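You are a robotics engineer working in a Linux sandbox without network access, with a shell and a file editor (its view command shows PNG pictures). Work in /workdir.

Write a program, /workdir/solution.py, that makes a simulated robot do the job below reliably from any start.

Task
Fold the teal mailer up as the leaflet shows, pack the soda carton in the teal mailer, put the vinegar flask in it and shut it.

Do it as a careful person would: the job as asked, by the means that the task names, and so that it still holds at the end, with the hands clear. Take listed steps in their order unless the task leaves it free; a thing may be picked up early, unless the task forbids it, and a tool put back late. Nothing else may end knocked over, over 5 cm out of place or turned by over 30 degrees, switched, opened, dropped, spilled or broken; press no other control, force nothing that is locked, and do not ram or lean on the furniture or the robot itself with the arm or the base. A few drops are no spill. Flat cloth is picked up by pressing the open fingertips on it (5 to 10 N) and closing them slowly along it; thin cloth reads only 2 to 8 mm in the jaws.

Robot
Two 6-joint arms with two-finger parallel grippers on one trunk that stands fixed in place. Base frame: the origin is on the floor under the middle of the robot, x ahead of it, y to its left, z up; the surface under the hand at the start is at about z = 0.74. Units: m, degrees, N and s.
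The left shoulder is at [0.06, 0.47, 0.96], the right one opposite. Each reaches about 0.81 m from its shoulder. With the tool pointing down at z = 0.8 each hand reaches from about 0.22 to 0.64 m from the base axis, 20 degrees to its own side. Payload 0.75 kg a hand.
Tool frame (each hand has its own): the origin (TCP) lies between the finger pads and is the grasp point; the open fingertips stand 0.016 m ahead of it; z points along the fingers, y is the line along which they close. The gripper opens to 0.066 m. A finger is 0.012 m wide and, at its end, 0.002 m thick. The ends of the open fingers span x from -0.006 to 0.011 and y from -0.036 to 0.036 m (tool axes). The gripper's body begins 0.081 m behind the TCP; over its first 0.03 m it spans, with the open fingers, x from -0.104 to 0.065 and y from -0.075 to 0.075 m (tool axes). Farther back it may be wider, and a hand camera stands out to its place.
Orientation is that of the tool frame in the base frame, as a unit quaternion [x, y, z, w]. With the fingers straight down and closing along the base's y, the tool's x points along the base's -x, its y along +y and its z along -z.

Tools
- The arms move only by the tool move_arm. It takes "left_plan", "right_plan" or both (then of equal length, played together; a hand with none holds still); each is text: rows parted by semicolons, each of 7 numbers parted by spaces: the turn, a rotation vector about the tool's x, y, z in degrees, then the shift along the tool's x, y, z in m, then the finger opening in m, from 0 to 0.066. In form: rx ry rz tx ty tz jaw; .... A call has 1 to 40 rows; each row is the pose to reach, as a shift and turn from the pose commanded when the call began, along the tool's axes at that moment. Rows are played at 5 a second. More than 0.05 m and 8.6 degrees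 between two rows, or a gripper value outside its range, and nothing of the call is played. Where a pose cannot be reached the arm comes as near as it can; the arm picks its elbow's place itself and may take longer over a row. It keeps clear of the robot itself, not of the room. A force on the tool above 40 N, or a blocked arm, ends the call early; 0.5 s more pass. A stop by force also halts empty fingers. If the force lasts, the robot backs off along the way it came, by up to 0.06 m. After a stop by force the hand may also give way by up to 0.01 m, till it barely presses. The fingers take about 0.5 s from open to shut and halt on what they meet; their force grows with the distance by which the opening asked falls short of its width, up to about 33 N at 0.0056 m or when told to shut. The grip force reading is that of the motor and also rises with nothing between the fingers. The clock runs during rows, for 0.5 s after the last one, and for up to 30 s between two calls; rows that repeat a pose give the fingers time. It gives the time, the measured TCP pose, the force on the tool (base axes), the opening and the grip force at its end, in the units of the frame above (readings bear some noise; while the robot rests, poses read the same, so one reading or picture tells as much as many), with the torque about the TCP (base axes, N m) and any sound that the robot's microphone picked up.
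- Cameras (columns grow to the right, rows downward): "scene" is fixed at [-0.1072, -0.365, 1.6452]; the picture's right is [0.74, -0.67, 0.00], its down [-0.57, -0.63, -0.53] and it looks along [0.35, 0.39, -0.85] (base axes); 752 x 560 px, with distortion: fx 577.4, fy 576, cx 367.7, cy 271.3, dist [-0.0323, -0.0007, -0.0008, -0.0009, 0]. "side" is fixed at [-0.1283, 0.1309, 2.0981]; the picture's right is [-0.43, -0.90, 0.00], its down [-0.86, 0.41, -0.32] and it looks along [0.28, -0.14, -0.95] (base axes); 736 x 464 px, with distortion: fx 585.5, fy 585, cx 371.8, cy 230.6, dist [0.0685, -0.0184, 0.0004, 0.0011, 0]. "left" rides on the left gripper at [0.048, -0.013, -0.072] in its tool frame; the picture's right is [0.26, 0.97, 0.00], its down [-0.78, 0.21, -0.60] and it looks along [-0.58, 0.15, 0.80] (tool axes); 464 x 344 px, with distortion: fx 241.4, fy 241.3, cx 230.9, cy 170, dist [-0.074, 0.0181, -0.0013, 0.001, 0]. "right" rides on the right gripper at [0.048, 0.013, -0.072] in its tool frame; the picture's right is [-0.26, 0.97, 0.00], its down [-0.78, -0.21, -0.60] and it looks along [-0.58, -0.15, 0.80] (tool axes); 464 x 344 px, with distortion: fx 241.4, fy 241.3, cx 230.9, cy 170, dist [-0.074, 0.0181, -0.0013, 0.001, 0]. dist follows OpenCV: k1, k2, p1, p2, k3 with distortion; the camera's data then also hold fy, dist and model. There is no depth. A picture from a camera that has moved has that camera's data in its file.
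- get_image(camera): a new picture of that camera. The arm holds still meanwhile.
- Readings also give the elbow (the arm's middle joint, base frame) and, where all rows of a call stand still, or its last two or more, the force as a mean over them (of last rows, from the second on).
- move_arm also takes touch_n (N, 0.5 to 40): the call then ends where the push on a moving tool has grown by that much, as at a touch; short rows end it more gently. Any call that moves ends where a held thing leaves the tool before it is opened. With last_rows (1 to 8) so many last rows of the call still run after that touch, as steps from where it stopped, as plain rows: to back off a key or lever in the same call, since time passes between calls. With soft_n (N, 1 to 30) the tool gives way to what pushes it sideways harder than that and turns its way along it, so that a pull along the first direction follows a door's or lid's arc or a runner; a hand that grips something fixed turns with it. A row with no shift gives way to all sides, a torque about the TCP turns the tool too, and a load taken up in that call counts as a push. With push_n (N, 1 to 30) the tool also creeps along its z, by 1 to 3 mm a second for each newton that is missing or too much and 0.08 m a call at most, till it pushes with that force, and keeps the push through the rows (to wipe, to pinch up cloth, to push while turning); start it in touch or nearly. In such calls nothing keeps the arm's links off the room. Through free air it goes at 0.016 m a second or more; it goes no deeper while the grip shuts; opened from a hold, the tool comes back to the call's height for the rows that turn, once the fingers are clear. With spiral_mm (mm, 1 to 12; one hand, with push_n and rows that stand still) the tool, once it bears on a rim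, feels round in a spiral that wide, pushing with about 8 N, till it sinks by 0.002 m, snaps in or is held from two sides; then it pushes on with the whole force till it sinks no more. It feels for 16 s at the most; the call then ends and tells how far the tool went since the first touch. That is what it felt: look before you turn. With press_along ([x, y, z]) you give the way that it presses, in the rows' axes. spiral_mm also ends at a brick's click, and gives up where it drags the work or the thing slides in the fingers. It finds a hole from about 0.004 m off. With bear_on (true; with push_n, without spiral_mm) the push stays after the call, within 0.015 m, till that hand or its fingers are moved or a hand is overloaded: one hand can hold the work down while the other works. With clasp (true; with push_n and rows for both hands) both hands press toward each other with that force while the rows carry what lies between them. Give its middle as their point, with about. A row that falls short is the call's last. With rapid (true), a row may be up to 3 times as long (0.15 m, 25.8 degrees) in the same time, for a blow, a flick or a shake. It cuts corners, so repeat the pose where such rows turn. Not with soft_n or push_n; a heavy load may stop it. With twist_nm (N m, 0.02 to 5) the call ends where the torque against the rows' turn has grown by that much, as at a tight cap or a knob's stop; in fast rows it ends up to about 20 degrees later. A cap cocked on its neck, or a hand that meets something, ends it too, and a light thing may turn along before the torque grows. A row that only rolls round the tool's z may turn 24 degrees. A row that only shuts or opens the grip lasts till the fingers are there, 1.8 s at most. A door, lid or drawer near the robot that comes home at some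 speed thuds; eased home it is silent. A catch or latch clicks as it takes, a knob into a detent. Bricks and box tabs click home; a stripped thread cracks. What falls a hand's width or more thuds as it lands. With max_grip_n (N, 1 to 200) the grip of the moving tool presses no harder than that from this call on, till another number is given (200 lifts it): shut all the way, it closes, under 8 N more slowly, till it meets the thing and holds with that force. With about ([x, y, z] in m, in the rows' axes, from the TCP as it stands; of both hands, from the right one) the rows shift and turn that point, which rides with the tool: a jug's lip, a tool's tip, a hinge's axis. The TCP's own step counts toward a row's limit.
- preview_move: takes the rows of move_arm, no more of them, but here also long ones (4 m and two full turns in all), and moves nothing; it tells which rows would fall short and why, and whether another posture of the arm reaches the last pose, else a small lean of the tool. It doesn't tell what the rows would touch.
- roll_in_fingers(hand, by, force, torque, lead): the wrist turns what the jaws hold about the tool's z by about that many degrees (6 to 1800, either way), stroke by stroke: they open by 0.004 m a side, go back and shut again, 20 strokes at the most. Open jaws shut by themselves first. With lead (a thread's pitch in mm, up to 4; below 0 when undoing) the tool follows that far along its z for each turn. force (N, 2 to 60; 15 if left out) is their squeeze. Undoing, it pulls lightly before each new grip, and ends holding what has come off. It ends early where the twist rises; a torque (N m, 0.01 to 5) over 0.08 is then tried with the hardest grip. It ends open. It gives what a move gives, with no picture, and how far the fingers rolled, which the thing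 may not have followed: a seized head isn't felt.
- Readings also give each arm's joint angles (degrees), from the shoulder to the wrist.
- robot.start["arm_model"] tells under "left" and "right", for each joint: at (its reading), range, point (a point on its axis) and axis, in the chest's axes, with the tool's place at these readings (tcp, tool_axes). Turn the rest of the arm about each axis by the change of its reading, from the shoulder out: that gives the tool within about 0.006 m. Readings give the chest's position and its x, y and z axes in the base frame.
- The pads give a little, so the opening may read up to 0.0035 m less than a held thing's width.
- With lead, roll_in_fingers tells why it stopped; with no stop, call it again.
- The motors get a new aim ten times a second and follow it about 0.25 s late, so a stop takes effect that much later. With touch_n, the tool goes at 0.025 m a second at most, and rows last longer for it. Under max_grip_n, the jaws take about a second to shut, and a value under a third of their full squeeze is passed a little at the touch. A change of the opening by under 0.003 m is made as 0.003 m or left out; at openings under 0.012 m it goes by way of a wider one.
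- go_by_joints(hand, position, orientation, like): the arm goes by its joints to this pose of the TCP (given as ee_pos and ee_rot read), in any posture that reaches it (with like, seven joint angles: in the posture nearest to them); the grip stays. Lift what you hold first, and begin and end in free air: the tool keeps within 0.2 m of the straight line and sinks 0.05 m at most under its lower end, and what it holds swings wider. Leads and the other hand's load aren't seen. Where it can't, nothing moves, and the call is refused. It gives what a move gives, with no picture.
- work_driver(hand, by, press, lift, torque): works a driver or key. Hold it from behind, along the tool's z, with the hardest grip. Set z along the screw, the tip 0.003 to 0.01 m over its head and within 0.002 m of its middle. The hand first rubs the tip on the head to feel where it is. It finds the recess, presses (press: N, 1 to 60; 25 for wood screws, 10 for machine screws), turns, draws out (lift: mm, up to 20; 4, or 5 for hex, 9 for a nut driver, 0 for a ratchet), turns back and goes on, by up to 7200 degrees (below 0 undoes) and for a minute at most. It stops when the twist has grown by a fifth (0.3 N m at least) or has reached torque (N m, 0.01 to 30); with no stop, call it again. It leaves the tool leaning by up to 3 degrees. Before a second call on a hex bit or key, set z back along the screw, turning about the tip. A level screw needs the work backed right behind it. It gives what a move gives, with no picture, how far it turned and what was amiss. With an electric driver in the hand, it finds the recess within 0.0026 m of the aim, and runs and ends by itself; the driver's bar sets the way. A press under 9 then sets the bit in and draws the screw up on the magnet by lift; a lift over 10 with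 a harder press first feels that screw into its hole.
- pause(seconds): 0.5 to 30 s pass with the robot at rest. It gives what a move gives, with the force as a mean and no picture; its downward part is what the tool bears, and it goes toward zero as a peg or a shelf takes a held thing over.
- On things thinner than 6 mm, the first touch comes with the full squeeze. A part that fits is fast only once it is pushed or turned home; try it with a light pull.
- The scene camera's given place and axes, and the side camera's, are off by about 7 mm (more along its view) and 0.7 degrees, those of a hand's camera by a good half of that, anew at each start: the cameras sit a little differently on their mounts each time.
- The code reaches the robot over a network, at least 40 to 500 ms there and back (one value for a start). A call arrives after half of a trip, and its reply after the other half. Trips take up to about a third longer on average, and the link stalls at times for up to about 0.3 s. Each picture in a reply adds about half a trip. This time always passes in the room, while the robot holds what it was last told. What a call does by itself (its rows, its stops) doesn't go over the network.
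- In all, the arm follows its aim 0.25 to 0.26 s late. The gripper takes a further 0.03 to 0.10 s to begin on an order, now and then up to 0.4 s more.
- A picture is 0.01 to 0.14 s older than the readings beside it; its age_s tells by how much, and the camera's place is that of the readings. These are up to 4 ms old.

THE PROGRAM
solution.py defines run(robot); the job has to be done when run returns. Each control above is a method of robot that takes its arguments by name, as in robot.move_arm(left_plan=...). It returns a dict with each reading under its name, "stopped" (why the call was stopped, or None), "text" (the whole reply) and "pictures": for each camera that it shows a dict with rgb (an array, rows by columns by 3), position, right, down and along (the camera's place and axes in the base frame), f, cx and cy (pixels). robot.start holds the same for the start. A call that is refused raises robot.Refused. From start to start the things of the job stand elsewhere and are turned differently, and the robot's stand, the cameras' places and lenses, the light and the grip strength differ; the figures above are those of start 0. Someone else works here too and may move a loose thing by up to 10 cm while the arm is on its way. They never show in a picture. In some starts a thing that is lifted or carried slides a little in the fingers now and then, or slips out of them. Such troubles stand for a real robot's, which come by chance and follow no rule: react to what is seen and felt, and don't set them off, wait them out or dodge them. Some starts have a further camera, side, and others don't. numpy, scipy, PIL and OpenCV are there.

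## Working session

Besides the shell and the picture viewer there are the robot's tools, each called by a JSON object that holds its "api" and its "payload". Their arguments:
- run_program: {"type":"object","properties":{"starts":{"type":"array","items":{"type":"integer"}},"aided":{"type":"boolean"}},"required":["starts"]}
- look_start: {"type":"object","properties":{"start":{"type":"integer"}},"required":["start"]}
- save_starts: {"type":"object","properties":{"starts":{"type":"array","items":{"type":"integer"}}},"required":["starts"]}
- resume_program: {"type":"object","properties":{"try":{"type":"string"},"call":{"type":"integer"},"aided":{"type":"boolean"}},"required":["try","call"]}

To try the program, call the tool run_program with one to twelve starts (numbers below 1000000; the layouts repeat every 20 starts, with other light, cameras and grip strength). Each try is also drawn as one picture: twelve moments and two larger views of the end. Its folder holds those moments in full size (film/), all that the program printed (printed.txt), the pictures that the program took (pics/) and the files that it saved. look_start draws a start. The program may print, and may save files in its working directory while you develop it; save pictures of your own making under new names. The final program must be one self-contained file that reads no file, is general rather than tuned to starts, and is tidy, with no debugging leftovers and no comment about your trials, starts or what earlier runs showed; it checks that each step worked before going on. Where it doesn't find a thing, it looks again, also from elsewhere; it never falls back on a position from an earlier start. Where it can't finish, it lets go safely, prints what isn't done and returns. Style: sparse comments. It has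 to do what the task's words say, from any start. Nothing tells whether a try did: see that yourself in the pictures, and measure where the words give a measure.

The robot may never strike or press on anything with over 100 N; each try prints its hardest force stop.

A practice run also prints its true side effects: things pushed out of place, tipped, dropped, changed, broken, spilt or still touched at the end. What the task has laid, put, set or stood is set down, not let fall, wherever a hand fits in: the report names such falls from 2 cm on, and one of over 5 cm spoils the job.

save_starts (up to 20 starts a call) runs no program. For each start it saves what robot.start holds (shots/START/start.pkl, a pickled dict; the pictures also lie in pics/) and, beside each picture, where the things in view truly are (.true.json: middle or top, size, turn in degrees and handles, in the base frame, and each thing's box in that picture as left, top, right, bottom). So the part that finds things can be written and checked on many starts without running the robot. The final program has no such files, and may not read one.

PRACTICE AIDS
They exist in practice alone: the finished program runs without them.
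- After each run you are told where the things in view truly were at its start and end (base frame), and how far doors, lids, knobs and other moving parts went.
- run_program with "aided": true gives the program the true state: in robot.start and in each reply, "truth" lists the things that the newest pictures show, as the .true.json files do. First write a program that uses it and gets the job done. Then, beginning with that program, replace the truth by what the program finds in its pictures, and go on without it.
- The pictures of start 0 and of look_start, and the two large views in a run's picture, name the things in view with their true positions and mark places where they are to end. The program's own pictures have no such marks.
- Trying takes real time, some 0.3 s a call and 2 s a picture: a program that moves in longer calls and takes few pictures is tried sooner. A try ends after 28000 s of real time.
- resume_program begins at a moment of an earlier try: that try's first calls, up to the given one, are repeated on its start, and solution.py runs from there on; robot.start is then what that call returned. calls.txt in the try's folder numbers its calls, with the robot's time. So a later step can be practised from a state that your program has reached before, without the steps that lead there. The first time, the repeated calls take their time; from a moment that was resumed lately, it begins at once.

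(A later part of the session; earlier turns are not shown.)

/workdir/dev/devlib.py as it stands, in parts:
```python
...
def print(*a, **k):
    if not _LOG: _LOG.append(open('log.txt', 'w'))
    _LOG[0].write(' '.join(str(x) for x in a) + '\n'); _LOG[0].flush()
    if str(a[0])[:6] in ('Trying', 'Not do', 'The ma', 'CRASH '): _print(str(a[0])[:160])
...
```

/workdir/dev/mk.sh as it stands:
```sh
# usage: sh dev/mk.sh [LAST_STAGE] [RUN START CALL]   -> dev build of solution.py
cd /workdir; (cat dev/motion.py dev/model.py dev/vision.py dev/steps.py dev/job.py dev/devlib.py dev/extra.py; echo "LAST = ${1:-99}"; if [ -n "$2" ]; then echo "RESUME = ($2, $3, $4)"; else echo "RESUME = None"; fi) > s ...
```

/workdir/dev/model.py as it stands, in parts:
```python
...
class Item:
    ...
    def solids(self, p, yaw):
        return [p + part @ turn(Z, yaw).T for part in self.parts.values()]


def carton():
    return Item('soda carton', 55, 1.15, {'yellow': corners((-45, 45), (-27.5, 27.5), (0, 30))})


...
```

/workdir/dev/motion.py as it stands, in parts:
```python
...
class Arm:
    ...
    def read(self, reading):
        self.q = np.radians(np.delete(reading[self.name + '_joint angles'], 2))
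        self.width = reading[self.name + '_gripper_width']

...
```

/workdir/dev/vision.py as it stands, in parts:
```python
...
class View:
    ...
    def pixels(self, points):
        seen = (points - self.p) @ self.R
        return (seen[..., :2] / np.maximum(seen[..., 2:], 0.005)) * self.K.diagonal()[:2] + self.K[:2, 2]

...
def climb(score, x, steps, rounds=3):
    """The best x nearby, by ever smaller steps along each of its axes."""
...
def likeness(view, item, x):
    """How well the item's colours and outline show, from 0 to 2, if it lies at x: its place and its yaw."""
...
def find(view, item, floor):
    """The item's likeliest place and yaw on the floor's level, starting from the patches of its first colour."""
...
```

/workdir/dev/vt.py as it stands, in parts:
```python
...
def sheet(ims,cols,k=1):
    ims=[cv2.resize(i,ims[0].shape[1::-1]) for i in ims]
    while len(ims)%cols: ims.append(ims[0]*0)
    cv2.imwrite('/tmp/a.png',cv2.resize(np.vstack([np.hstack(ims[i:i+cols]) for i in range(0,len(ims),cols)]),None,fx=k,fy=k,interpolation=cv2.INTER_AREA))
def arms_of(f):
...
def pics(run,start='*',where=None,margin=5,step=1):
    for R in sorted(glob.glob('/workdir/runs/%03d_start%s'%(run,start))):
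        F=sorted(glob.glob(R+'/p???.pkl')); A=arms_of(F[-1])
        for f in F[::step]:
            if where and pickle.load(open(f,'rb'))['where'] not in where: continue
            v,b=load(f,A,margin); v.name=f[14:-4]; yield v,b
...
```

{"api": "run_program", "payload": {"starts": [55,58,50,42]}}

```text
start 55: the program ran to its end; ended at 1100 s after 445 calls; force stops 0; side effects: none; picture: runs/059_start55/film.png
truly, at the start (base frame, m): teal mailer middle [0.342, 0.08, 0.75], turned -90.0 degrees; soda carton middle [0.356, 0.421, 0.764], turned 107.0 degrees; teal mailer inside top [0.346, 0.08, 0.752], turned -90.0 degrees; vinegar flask middle [0.286, -0.267, 0.761], turned -62.0 degrees; teal mailer left inner wall middle [0.342, 0.268, 0.75], turned to -0.0 degrees (shut 90.0, open 0.0); teal mailer left wall top middle [0.342, 0.236, 0.75], turned to -0.0 degrees (shut 90.0, open 0.0); teal mailer left back ear middle [0.427, 0.195, 0.75], turned to 0.0 degrees (shut 90.0, open 0.0); teal mailer left outer wall middle [0.342, 0.203, 0.75], turned to 0.0 degrees (shut 90.0, open 0.0); teal mailer left lid wing middle [0.513, 0.183, 0.75], turned to 0.0 degrees (shut 90.0, open 0.0); teal mailer left front ear middle [0.257, 0.195, 0.75], turned to -0.0 degrees (shut 90.0, open 0.0); teal mailer right front ear middle [0.257, -0.035, 0.75], turned to -0.0 degrees (shut 90.0, open 0.0); teal mailer right outer wall middle [0.342, -0.043, 0.75], turned to 0.0 degrees (shut 90.0, open 0.0); teal mailer back wall middle [0.428, 0.08, 0.75], turned to -0.0 degrees (shut 90.0, open 0.0); teal mailer right wall top middle [0.342, -0.076, 0.75], turned to -0.0 degrees (shut 90.0, open 0.0); cleaning kit board middle [0.42, 0.08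, 0.744], turned -90.0 degrees; teal mailer right inner wall middle [0.342, -0.108, 0.75], turned to -0.0 degrees (shut 90.0, open 0.0)
truly, at the end (base frame, m): teal mailer middle [0.36, -0.005, 0.75], turned -93.0 degrees; soda carton middle [0.367, 0.029, 0.767], turned -4.0 degrees; teal mailer inside top [0.364, -0.005, 0.752], turned -93.0 degrees; vinegar flask middle [0.364, -0.039, 0.764], turned 176.0 degrees; teal mailer left wall top middle [0.366, 0.085, 0.81], turned to 82.5 degrees (shut 90.0, open 0.0); teal mailer right wall top middle [0.355, -0.095, 0.81], turned to 82.9 degrees (shut 90.0, open 0.0); teal mailer left outer wall middle [0.366, 0.089, 0.78], turned to 89.6 degrees (shut 90.0, open 0.0); teal mailer left front ear middle [0.334, 0.087, 0.779], turned to 89.5 degrees (shut 90.0, open 0.0); teal mailer right outer wall middle [0.355, -0.098, 0.78], turned to 89.6 degrees (shut 90.0, open 0.0); teal mailer left inner wall middle [0.365, 0.082, 0.781], turned to 96.8 degrees (shut 90.0, open 0.0); teal mailer left lid wing middle [0.366, 0.076, 0.786], turned to 94.2 degrees (shut 90.0, open 0.0); teal mailer right front ear middle [0.323, -0.093, 0.779], turned to 89.5 degrees (shut 90.0, open 0.0); teal mailer right inner wall middle [0.356, -0.091, 0.781], turned to 96.4 degrees (shut 90.0, open 0.0); teal mailer right lid wing middle [0.357, -0.085, 0.786], turned to 93.7 degrees (shut 90.0, open 0.0); teal mailer left back ear middle [0.397, 0.084, 0.778], turned to 89.5 degrees (shut 90.0, open 0.0); teal mailer right back ear middle [0.386, -0.096, 0.778], turned to 89.5 degrees (shut 90.0, open 0.0)
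truly, parts that move: teal mailer left inner wall turns from 90 (shut) to 0 (open) degrees: -0 at the start, -0 to 108.1 on the way, 96.8 at the end; teal mailer left wall top turns from 90 (shut) to 0 (open) degrees: -0 at the start, -0.3 to 98.2 on the way, 82.5 at the end; teal mailer left back ear turns from 90 (shut) to 0 (open) degrees: 0 at the start, 0 to 172 on the way, 89.5 at the end; teal mailer left outer wall turns from 90 (shut) to 0 (open) degrees: 0 at the start, -1.3 to 90.4 on the way, 89.6 at the end; teal mailer left lid wing turns from 90 (shut) to 0 (open) degrees: 0 at the start, 0 to 172 on the way, 94.2 at the end; teal mailer left front ear turns from 90 (shut) to 0 (open) degrees: -0 at the start, -27.9 to 170.9 on the way, 89.5 at the end; teal mailer right front ear turns from 90 (shut) to 0 (open) degrees: -0 at the start, -27.9 to 172 on the way, 89.5 at the end; teal mailer right outer wall turns from 90 (shut) to 0 (open) degrees: 0 at the start, -3.1 to 90.5 on the way, 89.6 at the end
Trying to pack the soda carton: the soda carton is no longer there.
Trying to pack the soda carton: the soda carton is no longer there.
The mailer is folded, packed and shut.

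start 58: the program ran to its end; ended at 1018 s after 420 calls; force stops 0; side effects: none; picture: runs/059_start58/film.png
truly, at the start (base frame, m): teal mailer middle [0.34, 0.055, 0.75], turned -90.0 degrees; soda carton middle [0.335, 0.332, 0.764], turned 31.0 degrees; teal mailer inside top [0.344, 0.055, 0.752], turned -90.0 degrees; vinegar flask middle [0.299, -0.216, 0.761], turned -179.0 degrees; teal mailer right wall top middle [0.34, -0.1, 0.75], turned to -0.0 degrees (shut 90.0, open 0.0); teal mailer right outer wall middle [0.34, -0.068, 0.75], turned to 0.0 degrees (shut 90.0, open 0.0); teal mailer right inner wall middle [0.34, -0.133, 0.75], turned to -0.0 degrees (shut 90.0, open 0.0); teal mailer left wall top middle [0.339, 0.211, 0.75], turned to -0.0 degrees (shut 90.0, open 0.0); teal mailer left outer wall middle [0.339, 0.178, 0.75], turned to 0.0 degrees (shut 90.0, open 0.0); teal mailer right back ear middle [0.425, -0.059, 0.75], turned to 0.0 degrees (shut 90.0, open 0.0); teal mailer left inner wall middle [0.339, 0.244, 0.75], turned to -0.0 degrees (shut 90.0, open 0.0); teal mailer right front ear middle [0.255, -0.06, 0.75], turned to -0.0 degrees (shut 90.0, open 0.0); teal mailer left back ear middle [0.424, 0.171, 0.75], turned to -0.0 degrees (shut 90.0, open 0.0); teal mailer left front ear middle [0.255, 0.17, 0.75], turned to -0.0 degrees (shut 90.0, open 0.0); teal mailer back wall middle [0.426, 0.056, 0.75], turned to -0.0 degrees (shut 90.0, open 0.0); teal mailer front wall middle [0.254, 0.055, 0.75], turned to 0.0 degrees (shut 90.0, open 0.0)
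truly, at the end (base frame, m): teal mailer middle [0.364, 0.006, 0.75], turned -92.0 degrees; soda carton middle [0.374, 0.037, 0.767], turned -1.0 degrees; teal mailer inside top [0.368, 0.006, 0.752], turned -92.0 degrees; vinegar flask middle [0.367, -0.03, 0.764], turned -2.0 degrees; teal mailer left wall top middle [0.367, 0.096, 0.81], turned to 85.3 degrees (shut 90.0, open 0.0); teal mailer right wall top middle [0.362, -0.084, 0.81], turned to 80.6 degrees (shut 90.0, open 0.0); teal mailer left outer wall middle [0.367, 0.1, 0.78], turned to 89.5 degrees (shut 90.0, open 0.0); teal mailer left front ear middle [0.335, 0.097, 0.779], turned to 89.5 degrees (shut 90.0, open 0.0); teal mailer right outer wall middle [0.361, -0.087, 0.78], turned to 89.6 degrees (shut 90.0, open 0.0); teal mailer left inner wall middle [0.367, 0.092, 0.781], turned to 94.0 degrees (shut 90.0, open 0.0); teal mailer left lid wing middle [0.367, 0.087, 0.786], turned to 93.6 degrees (shut 90.0, open 0.0); teal mailer right front ear middle [0.33, -0.083, 0.779], turned to 89.5 degrees (shut 90.0, open 0.0); teal mailer right inner wall middle [0.362, -0.08, 0.782], turned to 98.6 degrees (shut 90.0, open 0.0); teal mailer right lid wing middle [0.362, -0.075, 0.786], turned to 93.6 degrees (shut 90.0, open 0.0); teal mailer left back ear middle [0.398, 0.095, 0.778], turned to 89.5 degrees (shut 90.0, open 0.0); teal mailer right back ear middle [0.393, -0.085, 0.778], turned to 89.5 degrees (shut 90.0, open 0.0)
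truly, parts that move: teal mailer right wall top turns from 90 (shut) to 0 (open) degrees: -0 at the start, -0.2 to 97.9 on the way, 80.6 at the end; teal mailer right outer wall turns from 90 (shut) to 0 (open) degrees: 0 at the start, -0.7 to 90.5 on the way, 89.6 at the end; teal mailer right inner wall turns from 90 (shut) to 0 (open) degrees: -0 at the start, -0 to 110.1 on the way, 98.6 at the end; teal mailer left wall top turns from 90 (shut) to 0 (open) degrees: -0 at the start, -0.2 to 97.7 on the way, 85.3 at the end; teal mailer left outer wall turns from 90 (shut) to 0 (open) degrees: 0 at the start, -0.5 to 90.4 on the way, 89.5 at the end; teal mailer right back ear turns from 90 (shut) to 0 (open) degrees: 0 at the start, 0 to 165 on the way, 89.5 at the end; teal mailer left inner wall turns from 90 (shut) to 0 (open) degrees: -0 at the start, -0 to 109.8 on the way, 94 at the end; teal mailer right front ear turns from 90 (shut) to 0 (open) degrees: -0 at the start, -26.5 to 172 on the way, 89.5 at the end
The mailer is folded, packed and shut.

start 50: the program ran to its end; ended at 1216 s after 512 calls; force stops 0; side effects: none; picture: runs/059_start50/film.png
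truly, at the start (base frame, m): teal mailer middle [0.292, 0.03, 0.75], turned -90.0 degrees; soda carton middle [0.418, 0.327, 0.764], turned 179.0 degrees; teal mailer inside top [0.296, 0.03, 0.752], turned -90.0 degrees; vinegar flask middle [0.392, -0.289, 0.761], turned 32.0 degrees; teal mailer right back ear middle [0.377, -0.085, 0.75], turned to 0.0 degrees (shut 90.0, open 0.0); teal mailer right outer wall middle [0.292, -0.093, 0.75], turned to 0.0 degrees (shut 90.0, open 0.0); teal mailer right wall top middle [0.292, -0.126, 0.75], turned to -0.0 degrees (shut 90.0, open 0.0); teal mailer right inner wall middle [0.292, -0.158, 0.75], turned to -0.0 degrees (shut 90.0, open 0.0); teal mailer left outer wall middle [0.292, 0.153, 0.75], turned to 0.0 degrees (shut 90.0, open 0.0); teal mailer left back ear middle [0.377, 0.145, 0.75], turned to 0.0 degrees (shut 90.0, open 0.0); teal mailer left wall top middle [0.292, 0.186, 0.75], turned to -0.0 degrees (shut 90.0, open 0.0); teal mailer right front ear middle [0.207, -0.085, 0.75], turned to -0.0 degrees (shut 90.0, open 0.0); teal mailer right lid wing middle [0.463, -0.074, 0.75], turned to 0.0 degrees (shut 90.0, open 0.0); teal mailer back wall middle [0.378, 0.03, 0.75], turned to -0.0 degrees (shut 90.0, open 0.0); teal mailer left inner wall middle [0.292, 0.218, 0.75], turned to -0.0 degrees (shut 90.0, open 0.0); cleaning kit board middle [0.37, 0.03, 0.744], turned -90.0 degrees
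truly, at the end (base frame, m): teal mailer middle [0.362, 0.0, 0.75], turned -90.0 degrees; teal mailer inside top [0.366, 0.0, 0.752], turned -90.0 degrees; vinegar flask middle [0.366, -0.037, 0.764], turned 179.0 degrees; teal mailer left wall top middle [0.362, 0.09, 0.81], turned to 81.3 degrees (shut 90.0, open 0.0); teal mailer right wall top middle [0.361, -0.09, 0.81], turned to 83.7 degrees (shut 90.0, open 0.0); teal mailer left outer wall middle [0.362, 0.093, 0.78], turned to 89.6 degrees (shut 90.0, open 0.0); teal mailer right outer wall middle [0.361, -0.094, 0.78], turned to 89.6 degrees (shut 90.0, open 0.0); teal mailer left front ear middle [0.33, 0.09, 0.779], turned to 89.5 degrees (shut 90.0, open 0.0); teal mailer right front ear middle [0.329, -0.09, 0.779], turned to 89.5 degrees (shut 90.0, open 0.0); teal mailer left inner wall middle [0.362, 0.086, 0.782], turned to 98.0 degrees (shut 90.0, open 0.0); teal mailer left lid wing middle [0.362, 0.081, 0.786], turned to 93.7 degrees (shut 90.0, open 0.0); teal mailer right inner wall middle [0.361, -0.086, 0.781], turned to 95.5 degrees (shut 90.0, open 0.0); teal mailer right lid wing middle [0.362, -0.08, 0.786], turned to 94.2 degrees (shut 90.0, open 0.0); teal mailer right back ear middle [0.392, -0.09, 0.778], turned to 89.5 degrees (shut 90.0, open 0.0); teal mailer left back ear middle [0.393, 0.09, 0.778], turned to 89.5 degrees (shut 90.0, open 0.0); teal mailer lid middle [0.362, 0.0, 0.807], turned to 91.2 degrees (shut 90.0, open 0.0)
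truly, parts that move: teal mailer right back ear turns from 90 (shut) to 0 (open) degrees: 0 at the start, 0 to 169.7 on the way, 89.5 at the end; teal mailer right outer wall turns from 90 (shut) to 0 (open) degrees: 0 at the start, -1.9 to 90.4 on the way, 89.6 at the end; teal mailer right wall top turns from 90 (shut) to 0 (open) degrees: -0 at the start, -0.2 to 98.6 on the way, 83.7 at the end; teal mailer right inner wall turns from 90 (shut) to 0 (open) degrees: -0 at the start, -0 to 109.2 on the way, 95.5 at the end; teal mailer left outer wall turns from 90 (shut) to 0 (open) degrees: 0 at the start, -1.3 to 90.4 on the way, 89.6 at the end; teal mailer left back ear turns from 90 (shut) to 0 (open) degrees: 0 at the start, 0 to 172 on the way, 89.5 at the end; teal mailer left wall top turns from 90 (shut) to 0 (open) degrees: -0 at the start, -0.2 to 96.7 on the way, 81.3 at the end; teal mailer right front ear turns from 90 (shut) to 0 (open) degrees: -0 at the start, -23.2 to 172 on the way, 89.5 at the end
Trying to pack the soda carton: the soda carton did not go down.
Trying to pack the soda carton: the soda carton does not lie well in the mailer.
Trying to pack the soda carton: the soda carton does not lie well in the mailer.
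The mailer is folded, packed and shut.

start 42: the program ran to its end; ended at 1044 s after 406 calls; force stops 0; side effects: none; picture: runs/059_start42/film.png
truly, at the start (base frame, m): teal mailer middle [0.342, -0.02, 0.75], turned -90.0 degrees; soda carton middle [0.39, 0.328, 0.764], turned -5.0 degrees; teal mailer inside top [0.346, -0.02, 0.752], turned -90.0 degrees; vinegar flask middle [0.429, -0.343, 0.761], turned -8.0 degrees; teal mailer left inner wall middle [0.342, 0.168, 0.75], turned to -0.0 degrees (shut 90.0, open 0.0); teal mailer left wall top middle [0.342, 0.136, 0.75], turned to -0.0 degrees (shut 90.0, open 0.0); teal mailer left outer wall middle [0.342, 0.103, 0.75], turned to 0.0 degrees (shut 90.0, open 0.0); teal mailer left front ear middle [0.257, 0.095, 0.75], turned to -0.0 degrees (shut 90.0, open 0.0); teal mailer right front ear middle [0.257, -0.135, 0.75], turned to -0.0 degrees (shut 90.0, open 0.0); teal mailer right outer wall middle [0.342, -0.143, 0.75], turned to 0.0 degrees (shut 90.0, open 0.0); teal mailer left back ear middle [0.427, 0.095, 0.75], turned to 0.0 degrees (shut 90.0, open 0.0); teal mailer right wall top middle [0.342, -0.176, 0.75], turned to -0.0 degrees (shut 90.0, open 0.0); teal mailer front wall middle [0.256, -0.02, 0.75], turned to 0.0 degrees (shut 90.0, open 0.0); teal mailer right inner wall middle [0.342, -0.208, 0.75], turned to -0.0 degrees (shut 90.0, open 0.0); teal mailer right back ear middle [0.427, -0.135, 0.75], turned to 0.0 degrees (shut 90.0, open 0.0); teal mailer back wall middle [0.428, -0.02, 0.75], turned to -0.0 degrees (shut 90.0, open 0.0)
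truly, at the end (base frame, m): teal mailer middle [0.369, 0.002, 0.75], turned -93.0 degrees; soda carton middle [0.379, 0.034, 0.767], turned -2.0 degrees; teal mailer inside top [0.373, 0.002, 0.752], turned -93.0 degrees; vinegar flask middle [0.368, -0.034, 0.764], turned -4.0 degrees; teal mailer left wall top middle [0.373, 0.092, 0.81], turned to 82.6 degrees (shut 90.0, open 0.0); teal mailer right wall top middle [0.364, -0.088, 0.809], turned to 93.9 degrees (shut 90.0, open 0.0); teal mailer left outer wall middle [0.373, 0.095, 0.78], turned to 89.6 degrees (shut 90.0, open 0.0); teal mailer left front ear middle [0.341, 0.094, 0.779], turned to 89.5 degrees (shut 90.0, open 0.0); teal mailer right outer wall middle [0.364, -0.091, 0.78], turned to 89.5 degrees (shut 90.0, open 0.0); teal mailer left inner wall middle [0.373, 0.088, 0.781], turned to 96.7 degrees (shut 90.0, open 0.0); teal mailer left lid wing middle [0.373, 0.084, 0.786], turned to 90.8 degrees (shut 90.0, open 0.0); teal mailer right front ear middle [0.332, -0.086, 0.779], turned to 89.5 degrees (shut 90.0, open 0.0); teal mailer right lid wing middle [0.365, -0.079, 0.786], turned to 93.7 degrees (shut 90.0, open 0.0); teal mailer right inner wall middle [0.364, -0.084, 0.78], turned to 85.4 degrees (shut 90.0, open 0.0); teal mailer left back ear middle [0.404, 0.09, 0.778], turned to 89.5 degrees (shut 90.0, open 0.0); teal mailer lid middle [0.369, 0.002, 0.807], turned to 91.1 degrees (shut 90.0, open 0.0)
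truly, parts that move: teal mailer left inner wall turns from 90 (shut) to 0 (open) degrees: -0 at the start, -0 to 110.2 on the way, 96.7 at the end; teal mailer left wall top turns from 90 (shut) to 0 (open) degrees: -0 at the start, -0.2 to 97.6 on the way, 82.6 at the end; teal mailer left outer wall turns from 90 (shut) to 0 (open) degrees: 0 at the start, -2.8 to 90.4 on the way, 89.6 at the end; teal mailer left front ear turns from 90 (shut) to 0 (open) degrees: -0 at the start, -24.5 to 169.5 on the way, 89.5 at the end; teal mailer right front ear turns from 90 (shut) to 0 (open) degrees: -0 at the start, -24.5 to 172 on the way, 89.5 at the end; teal mailer right outer wall turns from 90 (shut) to 0 (open) degrees: 0 at the start, -1.5 to 90.4 on the way, 89.5 at the end; teal mailer left back ear turns from 90 (shut) to 0 (open) degrees: 0 at the start, 0 to 170.8 on the way, 89.5 at the end; teal mailer right wall top turns from 90 (shut) to 0 (open) degrees: -0 at the start, -0.1 to 98 on the way, 93.9 at the end
The mailer is folded, packed and shut.
```

```bash
cd /workdir; mkdir -p keep/059; cp dev/motion.py dev/model.py dev/vision.py dev/steps.py dev/job.py solution.py keep/059/; ls runs/059_start50 runs/059_start50/pics | head -20; ls runs/059_start50/pics | wc -l; sed -n 300,304p runs/059_start50/calls.txt | cut -c1-250
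```

```text
runs/059_start50:
calls.txt
film
film.png
pics
printed.txt
solution.py

runs/059_start50/pics:
000_left.json
000_left.png
000_right.json
000_right.png
000_scene.json
000_scene.png
000_side.json
000_side.png
002_left.json
002_left.png
003_right.json
296
300 756.5 s move_arm
301 759.6 s move_arm
302 761.4 s move_arm
303 762.5 s move_arm
304 763.8 s move_arm
```

View /workdir/runs/059_start50/film.png

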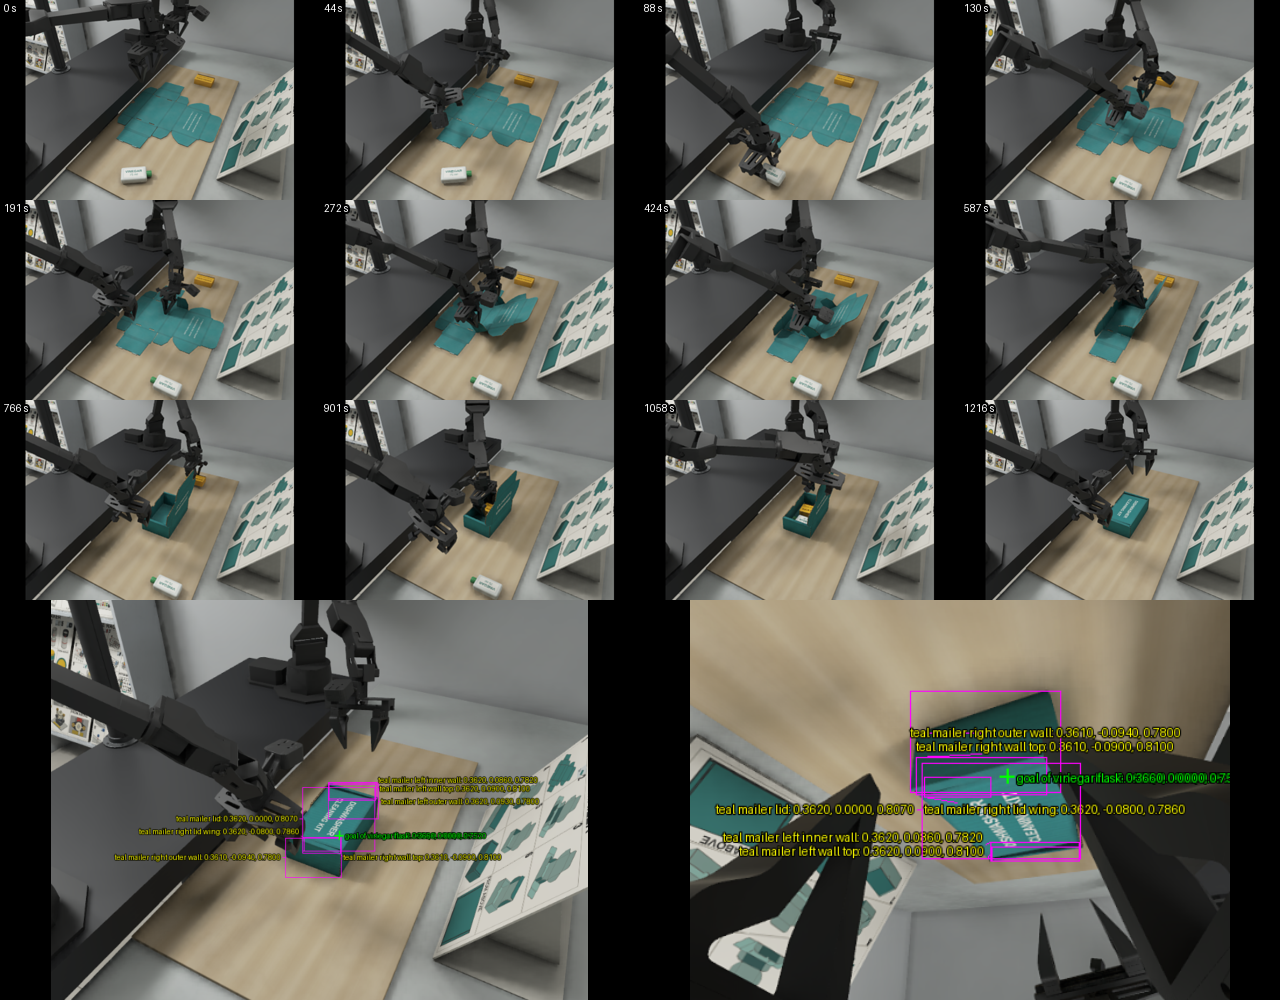

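```bash
cd /workdir; cat > dev/pm.py <<'E'
"""python3 dev/pm.py RUNDIR cam FROM TO [cols scale] -> /tmp/a.png"""
import sys,glob,cv2,numpy as np
R,cam,a,b=sys.argv[1:5]; cols=int(sys.argv[5]) if len(sys.argv)>5 else 6; k=float(sys.argv[6]) if len(sys.argv)>6 else .55
ims=[]
for f in sorted(glob.glob(f'/workdir/runs/{R}/pics/*_{cam}.png')):
    n=int(f.split('/')[-1][:3])
    if int(a)<=n<=int(b):
        im=np.ascontiguousarray(cv2.resize(cv2.imread(f),(int(464*k),int(344*k)),interpolation=cv2.INTER_AREA)[::-1,::-1]); cv2.putText(im,str(n),(3,14),0,.5,(0,0,255),1); ims.append(im)
while len(ims)%cols: ims.append(ims[0]*0)
cv2.imwrite('/tmp/a.png',np.vstack([np.hstack(ims[i:i+cols]) for i in range(0,len(ims),cols)]))
E
python3 dev/pm.py 059_start50 left 298 410
```

```text
(no output)
```

View /tmp/a.png

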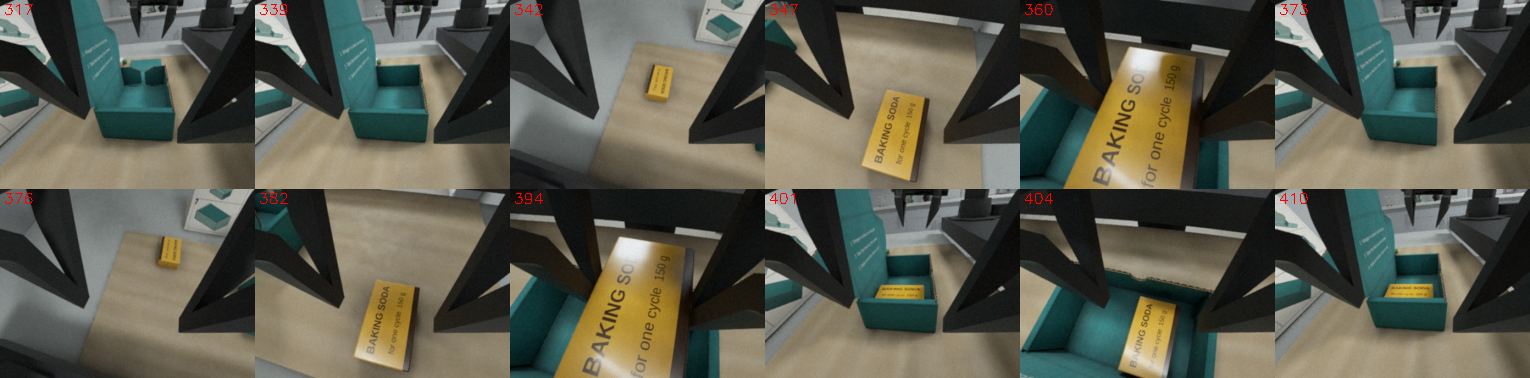

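```bash
cd /workdir; python3 dev/pm.py 059_start55 left 295 365 4 0.7
```

```text
(no output)
```

View /tmp/a.png

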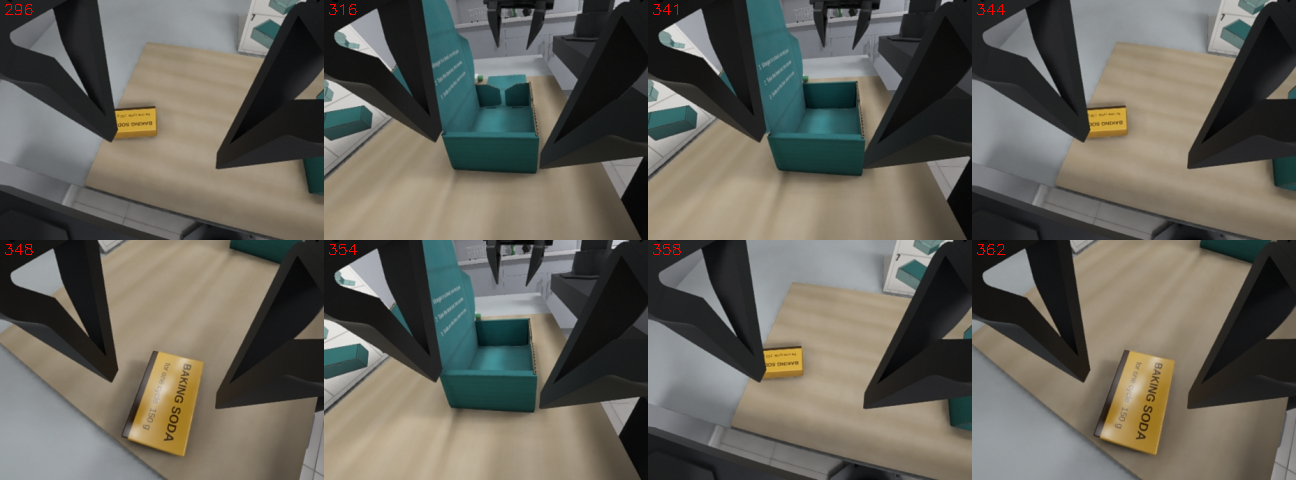

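```bash
cd /workdir; cat dev/ft.py dev/ht.py; sh dev/mk.sh 9; cat runs/05[4678]_*/log.txt | grep SPOT | awk '{k=$3; if ($4=="none") n[k]++; else print k, $6} END {for (k in n) print k, "none", n[k]}' | sort | awk '{c[$1]++; if (c[$1]<=14 || $2=="none") printf "%s %s %s; ", $1, $2, $3}'
```

```text
exec(open('/workdir/dev/vt.py').read())
import collections
res=collections.defaultdict(list); ims=[]; seen=set()
for v,b in pics(int(sys.argv[1]),sys.argv[2] if len(sys.argv)>2 else '*',('locate','pick','pack')):
    st=v.d['state']
    for it in (carton(),flask()):
        t=st['truth'][it.name]; key=(v.name[:-5],it.name,*np.round(v.p/0.05),*np.round(np.array(t['centre'])/0.05))
        if key in seen: continue
        seen.add(key); s,x=find(v,it,st['box']['p'][2]+0.001)
        vis=(sample(v.hidden,v.pixels(np.vstack(it.solids(np.array([*t['centre'][:2],0.749]),t['yaw']))),1)==0).mean()
        d=None if x is None else np.linalg.norm(x[:2]-t['centre'][:2])*1000
        if x is None and vis==0: continue
        good=x is not None and d<16
        res[it.name[:4],'good' if good else 'BAD'].append('%s:%.2f(v%.1f%s)'%(v.name[9:],s,vis,'' if good or d is None else ' d%d'%d))
        if x is not None and (s<1.5 if good else s>0.9): ims.append(itempic(v,it,x,'%s %.2f %d'%(v.name[9:],s,d)))
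for k,r in res.items(): print(k,*sorted(r,key=lambda s:s.split(':')[1],reverse=k[1]=='BAD')[:10],len(r))
if ims: sheet(ims[:18],6)
exec(open('/workdir/dev/vt.py').read())
for run in map(int,sys.argv[1:]):
  for v,b in pics(run,'*',('put_in',)):
    st=v.d['state']; arm=v.arm; it=carton() if arm.side>0 else flask()
    t=st['truth'][it.name]; box=st['box']; score=partial(likeness,v,it); out=[]
    h0=np.r_[arm.tip()[0]-mm(0,0,7),box['yaw']+180*(abs(t['yaw'])>90)]
    for d in (-9,0,9):
        held=h0+mm(d,0,0,0)
        slides = sorted((held + mm(along, 0, -sag, 0) for along in range(-18, 19, 2) for sag in (-3, 0, 4, 8)), key=score)
        x = max((climb(score, x, (0.002, 0.002, 0.002, 2)) for x in [held, *slides[-4:]]), key=score)
        out.append('%5.1f,%4.1f,%5.1f %.2f'%(*(x-h0)[:3]*1000,score(x)))
    true=np.array(t['centre'])+box['p']-b.p
    print(v.name[:-5].ljust(12),it.name[:4],*out,'true %.1f'%((true-h0[:3])[0]*1000),sep=' | ')
soda 1.43 ; soda 1.48 ; soda 1.49 ; soda 1.49 ; soda 1.49 ; soda 1.49 ; soda 1.49 ; soda 1.50 ; soda 1.50 ; soda 1.50 ; soda 1.52 ; soda 1.52 ; soda 1.53 ; soda 1.58 ; vine 0.99 ; vine 1.06 ; vine 1.15 ; vine 1.31 ; vine 1.35 ; vine 1.35 ; vine 1.35 ; vine 1.35 ; vine 1.35 ; vine 1.35 ; vine 1.35 ; vine 1.35 ; vine 1.35 ; vine 1.36 ; vine none 2; 
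```

{"api": "run_program", "payload": {"starts": [50,55], "aided": true}}

```text
start 50: the program ran to its end; ended at 969 s after 400 calls; force stops 0; side effects: none; picture: runs/060_start50/film.png
truly, at the start (base frame, m): teal mailer middle [0.292, 0.03, 0.75], turned -90.0 degrees; soda carton middle [0.418, 0.327, 0.764], turned 179.0 degrees; teal mailer inside top [0.296, 0.03, 0.752], turned -90.0 degrees; vinegar flask middle [0.392, -0.289, 0.761], turned 32.0 degrees; teal mailer right back ear middle [0.377, -0.085, 0.75], turned to 0.0 degrees (shut 90.0, open 0.0); teal mailer right outer wall middle [0.292, -0.093, 0.75], turned to 0.0 degrees (shut 90.0, open 0.0); teal mailer right wall top middle [0.292, -0.126, 0.75], turned to -0.0 degrees (shut 90.0, open 0.0); teal mailer right inner wall middle [0.292, -0.158, 0.75], turned to -0.0 degrees (shut 90.0, open 0.0); teal mailer left outer wall middle [0.292, 0.153, 0.75], turned to 0.0 degrees (shut 90.0, open 0.0); teal mailer left back ear middle [0.377, 0.145, 0.75], turned to 0.0 degrees (shut 90.0, open 0.0); teal mailer left wall top middle [0.292, 0.186, 0.75], turned to -0.0 degrees (shut 90.0, open 0.0); teal mailer right front ear middle [0.207, -0.085, 0.75], turned to -0.0 degrees (shut 90.0, open 0.0); teal mailer right lid wing middle [0.463, -0.074, 0.75], turned to 0.0 degrees (shut 90.0, open 0.0); teal mailer back wall middle [0.378, 0.03, 0.75], turned to -0.0 degrees (shut 90.0, open 0.0); teal mailer left inner wall middle [0.292, 0.218, 0.75], turned to -0.0 degrees (shut 90.0, open 0.0); cleaning kit board middle [0.37, 0.03, 0.744], turned -90.0 degrees
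truly, at the end (base frame, m): teal mailer middle [0.374, -0.003, 0.75], turned -94.0 degrees; soda carton middle [0.385, 0.029, 0.767], turned 177.0 degrees; teal mailer inside top [0.378, -0.004, 0.752], turned -94.0 degrees; vinegar flask middle [0.377, -0.039, 0.764], turned 176.0 degrees; teal mailer left wall top middle [0.38, 0.087, 0.81], turned to 87.4 degrees (shut 90.0, open 0.0); teal mailer right wall top middle [0.368, -0.093, 0.81], turned to 80.6 degrees (shut 90.0, open 0.0); teal mailer right lid wing middle [0.43, -0.111, 0.865], turned to 0.0 degrees (shut 90.0, open 0.0); teal mailer left lid wing middle [0.444, 0.096, 0.865], turned to -1.4 degrees (shut 90.0, open 0.0); teal mailer left outer wall middle [0.38, 0.09, 0.78], turned to 89.5 degrees (shut 90.0, open 0.0); teal mailer left front ear middle [0.348, 0.089, 0.779], turned to 89.5 degrees (shut 90.0, open 0.0); teal mailer right outer wall middle [0.368, -0.097, 0.78], turned to 89.6 degrees (shut 90.0, open 0.0); teal mailer right front ear middle [0.337, -0.091, 0.779], turned to 89.5 degrees (shut 90.0, open 0.0); teal mailer left inner wall middle [0.379, 0.083, 0.781], turned to 91.9 degrees (shut 90.0, open 0.0); teal mailer right inner wall middle [0.368, -0.09, 0.782], turned to 98.6 degrees (shut 90.0, open 0.0); teal mailer left back ear middle [0.411, 0.085, 0.779], turned to 89.5 degrees (shut 90.0, open 0.0); teal mailer right back ear middle [0.4, -0.095, 0.779], turned to 89.5 degrees (shut 90.0, open 0.0)
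truly, parts that move: teal mailer right back ear turns from 90 (shut) to 0 (open) degrees: 0 at the start, 0 to 170.7 on the way, 89.5 at the end; teal mailer right outer wall turns from 90 (shut) to 0 (open) degrees: 0 at the start, -3.4 to 90.4 on the way, 89.6 at the end; teal mailer right wall top turns from 90 (shut) to 0 (open) degrees: -0 at the start, -0.2 to 98.2 on the way, 80.6 at the end; teal mailer right inner wall turns from 90 (shut) to 0 (open) degrees: -0 at the start, -0 to 109.9 on the way, 98.6 at the end; teal mailer left outer wall turns from 90 (shut) to 0 (open) degrees: 0 at the start, -2.7 to 90.4 on the way, 89.5 at the end; teal mailer left back ear turns from 90 (shut) to 0 (open) degrees: 0 at the start, 0 to 172 on the way, 89.5 at the end; teal mailer left wall top turns from 90 (shut) to 0 (open) degrees: -0 at the start, -0.2 to 97.3 on the way, 87.4 at the end; teal mailer right front ear turns from 90 (shut) to 0 (open) degrees: -0 at the start, -25.1 to 172 on the way, 89.5 at the end
Trying to pack the soda carton: the soda carton does not lie well in the mailer.

start 55: the program ran to its end; ended at 871 s after 349 calls; force stops 0; side effects: none; picture: runs/060_start55/film.png
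truly, at the start (base frame, m): teal mailer middle [0.342, 0.08, 0.75], turned -90.0 degrees; soda carton middle [0.356, 0.421, 0.764], turned 107.0 degrees; teal mailer inside top [0.346, 0.08, 0.752], turned -90.0 degrees; vinegar flask middle [0.286, -0.267, 0.761], turned -62.0 degrees; teal mailer left inner wall middle [0.342, 0.268, 0.75], turned to -0.0 degrees (shut 90.0, open 0.0); teal mailer left wall top middle [0.342, 0.236, 0.75], turned to -0.0 degrees (shut 90.0, open 0.0); teal mailer left back ear middle [0.427, 0.195, 0.75], turned to 0.0 degrees (shut 90.0, open 0.0); teal mailer left outer wall middle [0.342, 0.203, 0.75], turned to 0.0 degrees (shut 90.0, open 0.0); teal mailer left lid wing middle [0.513, 0.183, 0.75], turned to 0.0 degrees (shut 90.0, open 0.0); teal mailer left front ear middle [0.257, 0.195, 0.75], turned to -0.0 degrees (shut 90.0, open 0.0); teal mailer right front ear middle [0.257, -0.035, 0.75], turned to -0.0 degrees (shut 90.0, open 0.0); teal mailer right outer wall middle [0.342, -0.043, 0.75], turned to 0.0 degrees (shut 90.0, open 0.0); teal mailer back wall middle [0.428, 0.08, 0.75], turned to -0.0 degrees (shut 90.0, open 0.0); teal mailer right wall top middle [0.342, -0.076, 0.75], turned to -0.0 degrees (shut 90.0, open 0.0); cleaning kit board middle [0.42, 0.08, 0.744], turned -90.0 degrees; teal mailer right inner wall middle [0.342, -0.108, 0.75], turned to -0.0 degrees (shut 90.0, open 0.0)
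truly, at the end (base frame, m): teal mailer middle [0.357, -0.008, 0.75], turned -91.0 degrees; soda carton middle [0.356, 0.421, 0.764], turned 107.0 degrees; teal mailer inside top [0.361, -0.008, 0.752], turned -91.0 degrees; vinegar flask middle [0.491, -0.287, 0.761], turned 179.0 degrees; teal mailer right lid wing middle [0.418, -0.112, 0.865], turned to 0.0 degrees (shut 90.0, open 0.0); teal mailer right wall top middle [0.356, -0.098, 0.81], turned to 82.6 degrees (shut 90.0, open 0.0); teal mailer right outer wall middle [0.356, -0.101, 0.78], turned to 89.6 degrees (shut 90.0, open 0.0); teal mailer right inner wall middle [0.356, -0.094, 0.781], turned to 96.7 degrees (shut 90.0, open 0.0); teal mailer right back ear middle [0.388, -0.098, 0.779], turned to 89.5 degrees (shut 90.0, open 0.0); teal mailer right front ear middle [0.325, -0.097, 0.779], turned to 89.5 degrees (shut 90.0, open 0.0); teal mailer tuck flap middle [0.426, -0.008, 0.945], turned to -0.0 degrees (shut 90.0, open 0.0); teal mailer lid middle [0.419, -0.008, 0.864], turned to -3.7 degrees (shut 90.0, open 0.0); teal mailer left lid wing middle [0.421, 0.095, 0.865], turned to -1.4 degrees (shut 90.0, open 0.0); teal mailer left wall top middle [0.358, 0.083, 0.81], turned to 80.8 degrees (shut 90.0, open 0.0); teal mailer left outer wall middle [0.358, 0.086, 0.78], turned to 89.6 degrees (shut 90.0, open 0.0); teal mailer back wall middle [0.414, -0.008, 0.78], turned to 89.0 degrees (shut 90.0, open 0.0)
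truly, parts that move: teal mailer left inner wall turns from 90 (shut) to 0 (open) degrees: -0 at the start, -0 to 108.8 on the way, 98.4 at the end; teal mailer left wall top turns from 90 (shut) to 0 (open) degrees: -0 at the start, -0.3 to 93.1 on the way, 80.8 at the end; teal mailer left back ear turns from 90 (shut) to 0 (open) degrees: 0 at the start, 0 to 172 on the way, 89.5 at the end; teal mailer left outer wall turns from 90 (shut) to 0 (open) degrees: 0 at the start, -4.6 to 90.5 on the way, 89.6 at the end; teal mailer left lid wing turns from 90 (shut) to 0 (open) degrees: 0 at the start, -3.5 to 0 on the way, -1.4 at the end; teal mailer left front ear turns from 90 (shut) to 0 (open) degrees: -0 at the start, -27.9 to 172 on the way, 89.5 at the end; teal mailer right front ear turns from 90 (shut) to 0 (open) degrees: -0 at the start, -27.9 to 172 on the way, 89.5 at the end; teal mailer right outer wall turns from 90 (shut) to 0 (open) degrees: 0 at the start, -3.2 to 90.4 on the way, 89.6 at the end
Trying to pack the soda carton: the soda carton is no longer there.
Trying to pack the soda carton: the soda carton is no longer there.
Trying to pack the soda carton: the soda carton is no longer there.
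Trying to pack the soda carton: the soda carton is no longer there.
Not done: pack the soda carton, put the vinegar flask in, fold the left wing, fold the right wing, shut the mailer.
```

```bash
cd /workdir; for s in 50 55; do awk '/^== 8/{p=1} p' runs/060_start$s/log.txt | grep -E "SPOT|Trying" | cut -c1-90; done; cat > /tmp/c.py <<'E'
exec(open('/workdir/dev/vt.py').read())
ims=[]
L=[(v,b) for v,b in pics(60,'*',('pick','packed','put_in')) if v.arm.side>0][:6]
for v,b in L:
    it=carton(); s,x=find(v,it,v.d['state']['box']['p'][2]+0.001)
    im=np.dstack(v.channels[::-1]).clip(0,255).astype(np.uint8)
    if x is not None and v.d['where']!='put_in': cv2.polylines(im,[cv2.convexHull(np.int32(v.pixels(it.solids(x[:3],x[3])[0])))],True,(255,0,255))
    cv2.putText(im,'%s %.2f'%(v.name[9:],s),(3,14),0,.5,(0,0,255)); ims+=[im,cv2.cvtColor(np.uint8(v.colours['yellow']*255),cv2.COLOR_GRAY2BGR)]
sheet(ims,4,0.8)
E
python3 /tmp/c.py
```

```text
303 SPOT soda 415,328,0 like 1.95 err -3,1,1
307 SPOT soda 417,329,360 like 1.63 err -1,2,1
328 SPOT soda 338,30,-2 like 1.34 err -26,1,-1
Trying to pack the soda carton: the soda carton does not lie well in the mailer.
338 SPOT soda none
341 SPOT soda 365,43,-2 like 1.97 err 1,14,-1
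343 SPOT soda 338,30,180 like 1.35 err -26,1,0
346 SPOT soda 346,29,0 like 1.30 err -18,0,1
366 SPOT soda 385,29,-2 like 1.33 err 0,1,0
372 SPOT vine 492,-280,180 like 1.76 err 0,1,0
376 SPOT vine 494,-280,180 like 1.64 err 2,1,0
397 SPOT vine 377,-38,177 like 1.86 err 0,1,1
303 SPOT soda 351,426,288 like 1.58 err -5,5,1
306 SPOT soda none
Trying to pack the soda carton: the soda carton is no longer there.
316 SPOT soda 351,426,288 like 1.57 err -5,5,0
319 SPOT soda none
Trying to pack the soda carton: the soda carton is no longer there.
329 SPOT soda 351,426,288 like 1.55 err -5,5,1
332 SPOT soda none
Trying to pack the soda carton: the soda carton is no longer there.
342 SPOT soda 351,425,288 like 1.55 err -5,4,0
345 SPOT soda none
Trying to pack the soda carton: the soda carton is no longer there.
```

View /tmp/a.png

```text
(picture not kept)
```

```bash
cd /workdir; cat > /tmp/c.py <<'E'
exec(open('/workdir/dev/vt.py').read())
ims=[]
L=[(v,b) for v,b in pics(60,55,('pick',)) if v.arm.side>0][:1]
for v,b in L:
    it=carton(); s,x=find(v,it,v.d['state']['box']['p'][2]+0.001); t=v.d['state']['truth'][it.name]
    x1=climb(partial(likeness,v,it),np.r_[t['centre'][:2],x[2],t['yaw']],(.004,.004,0,4),4); print(s,x*1000,likeness(v,it,x1),x1*1000)
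    im=np.dstack(v.channels[::-1]).clip(0,255).astype(np.uint8)
    for xx,c in ((x,(255,0,255)),(x1,(0,255,0))): cv2.polylines(im,[cv2.convexHull(np.int32(v.pixels(it.solids(xx[:3],xx[3])[0])))],True,c)
    ims+=[im,cv2.cvtColor(np.uint8(v.colours['yellow']*255),cv2.COLOR_GRAY2BGR)]
sheet(ims,2,1.5)
E
python3 /tmp/c.py
```

```text
0.8979508 [   364.3    449.3    749.5 197500. ] 0.9183647 [   356.     413.5    749.5 107500. ]
```

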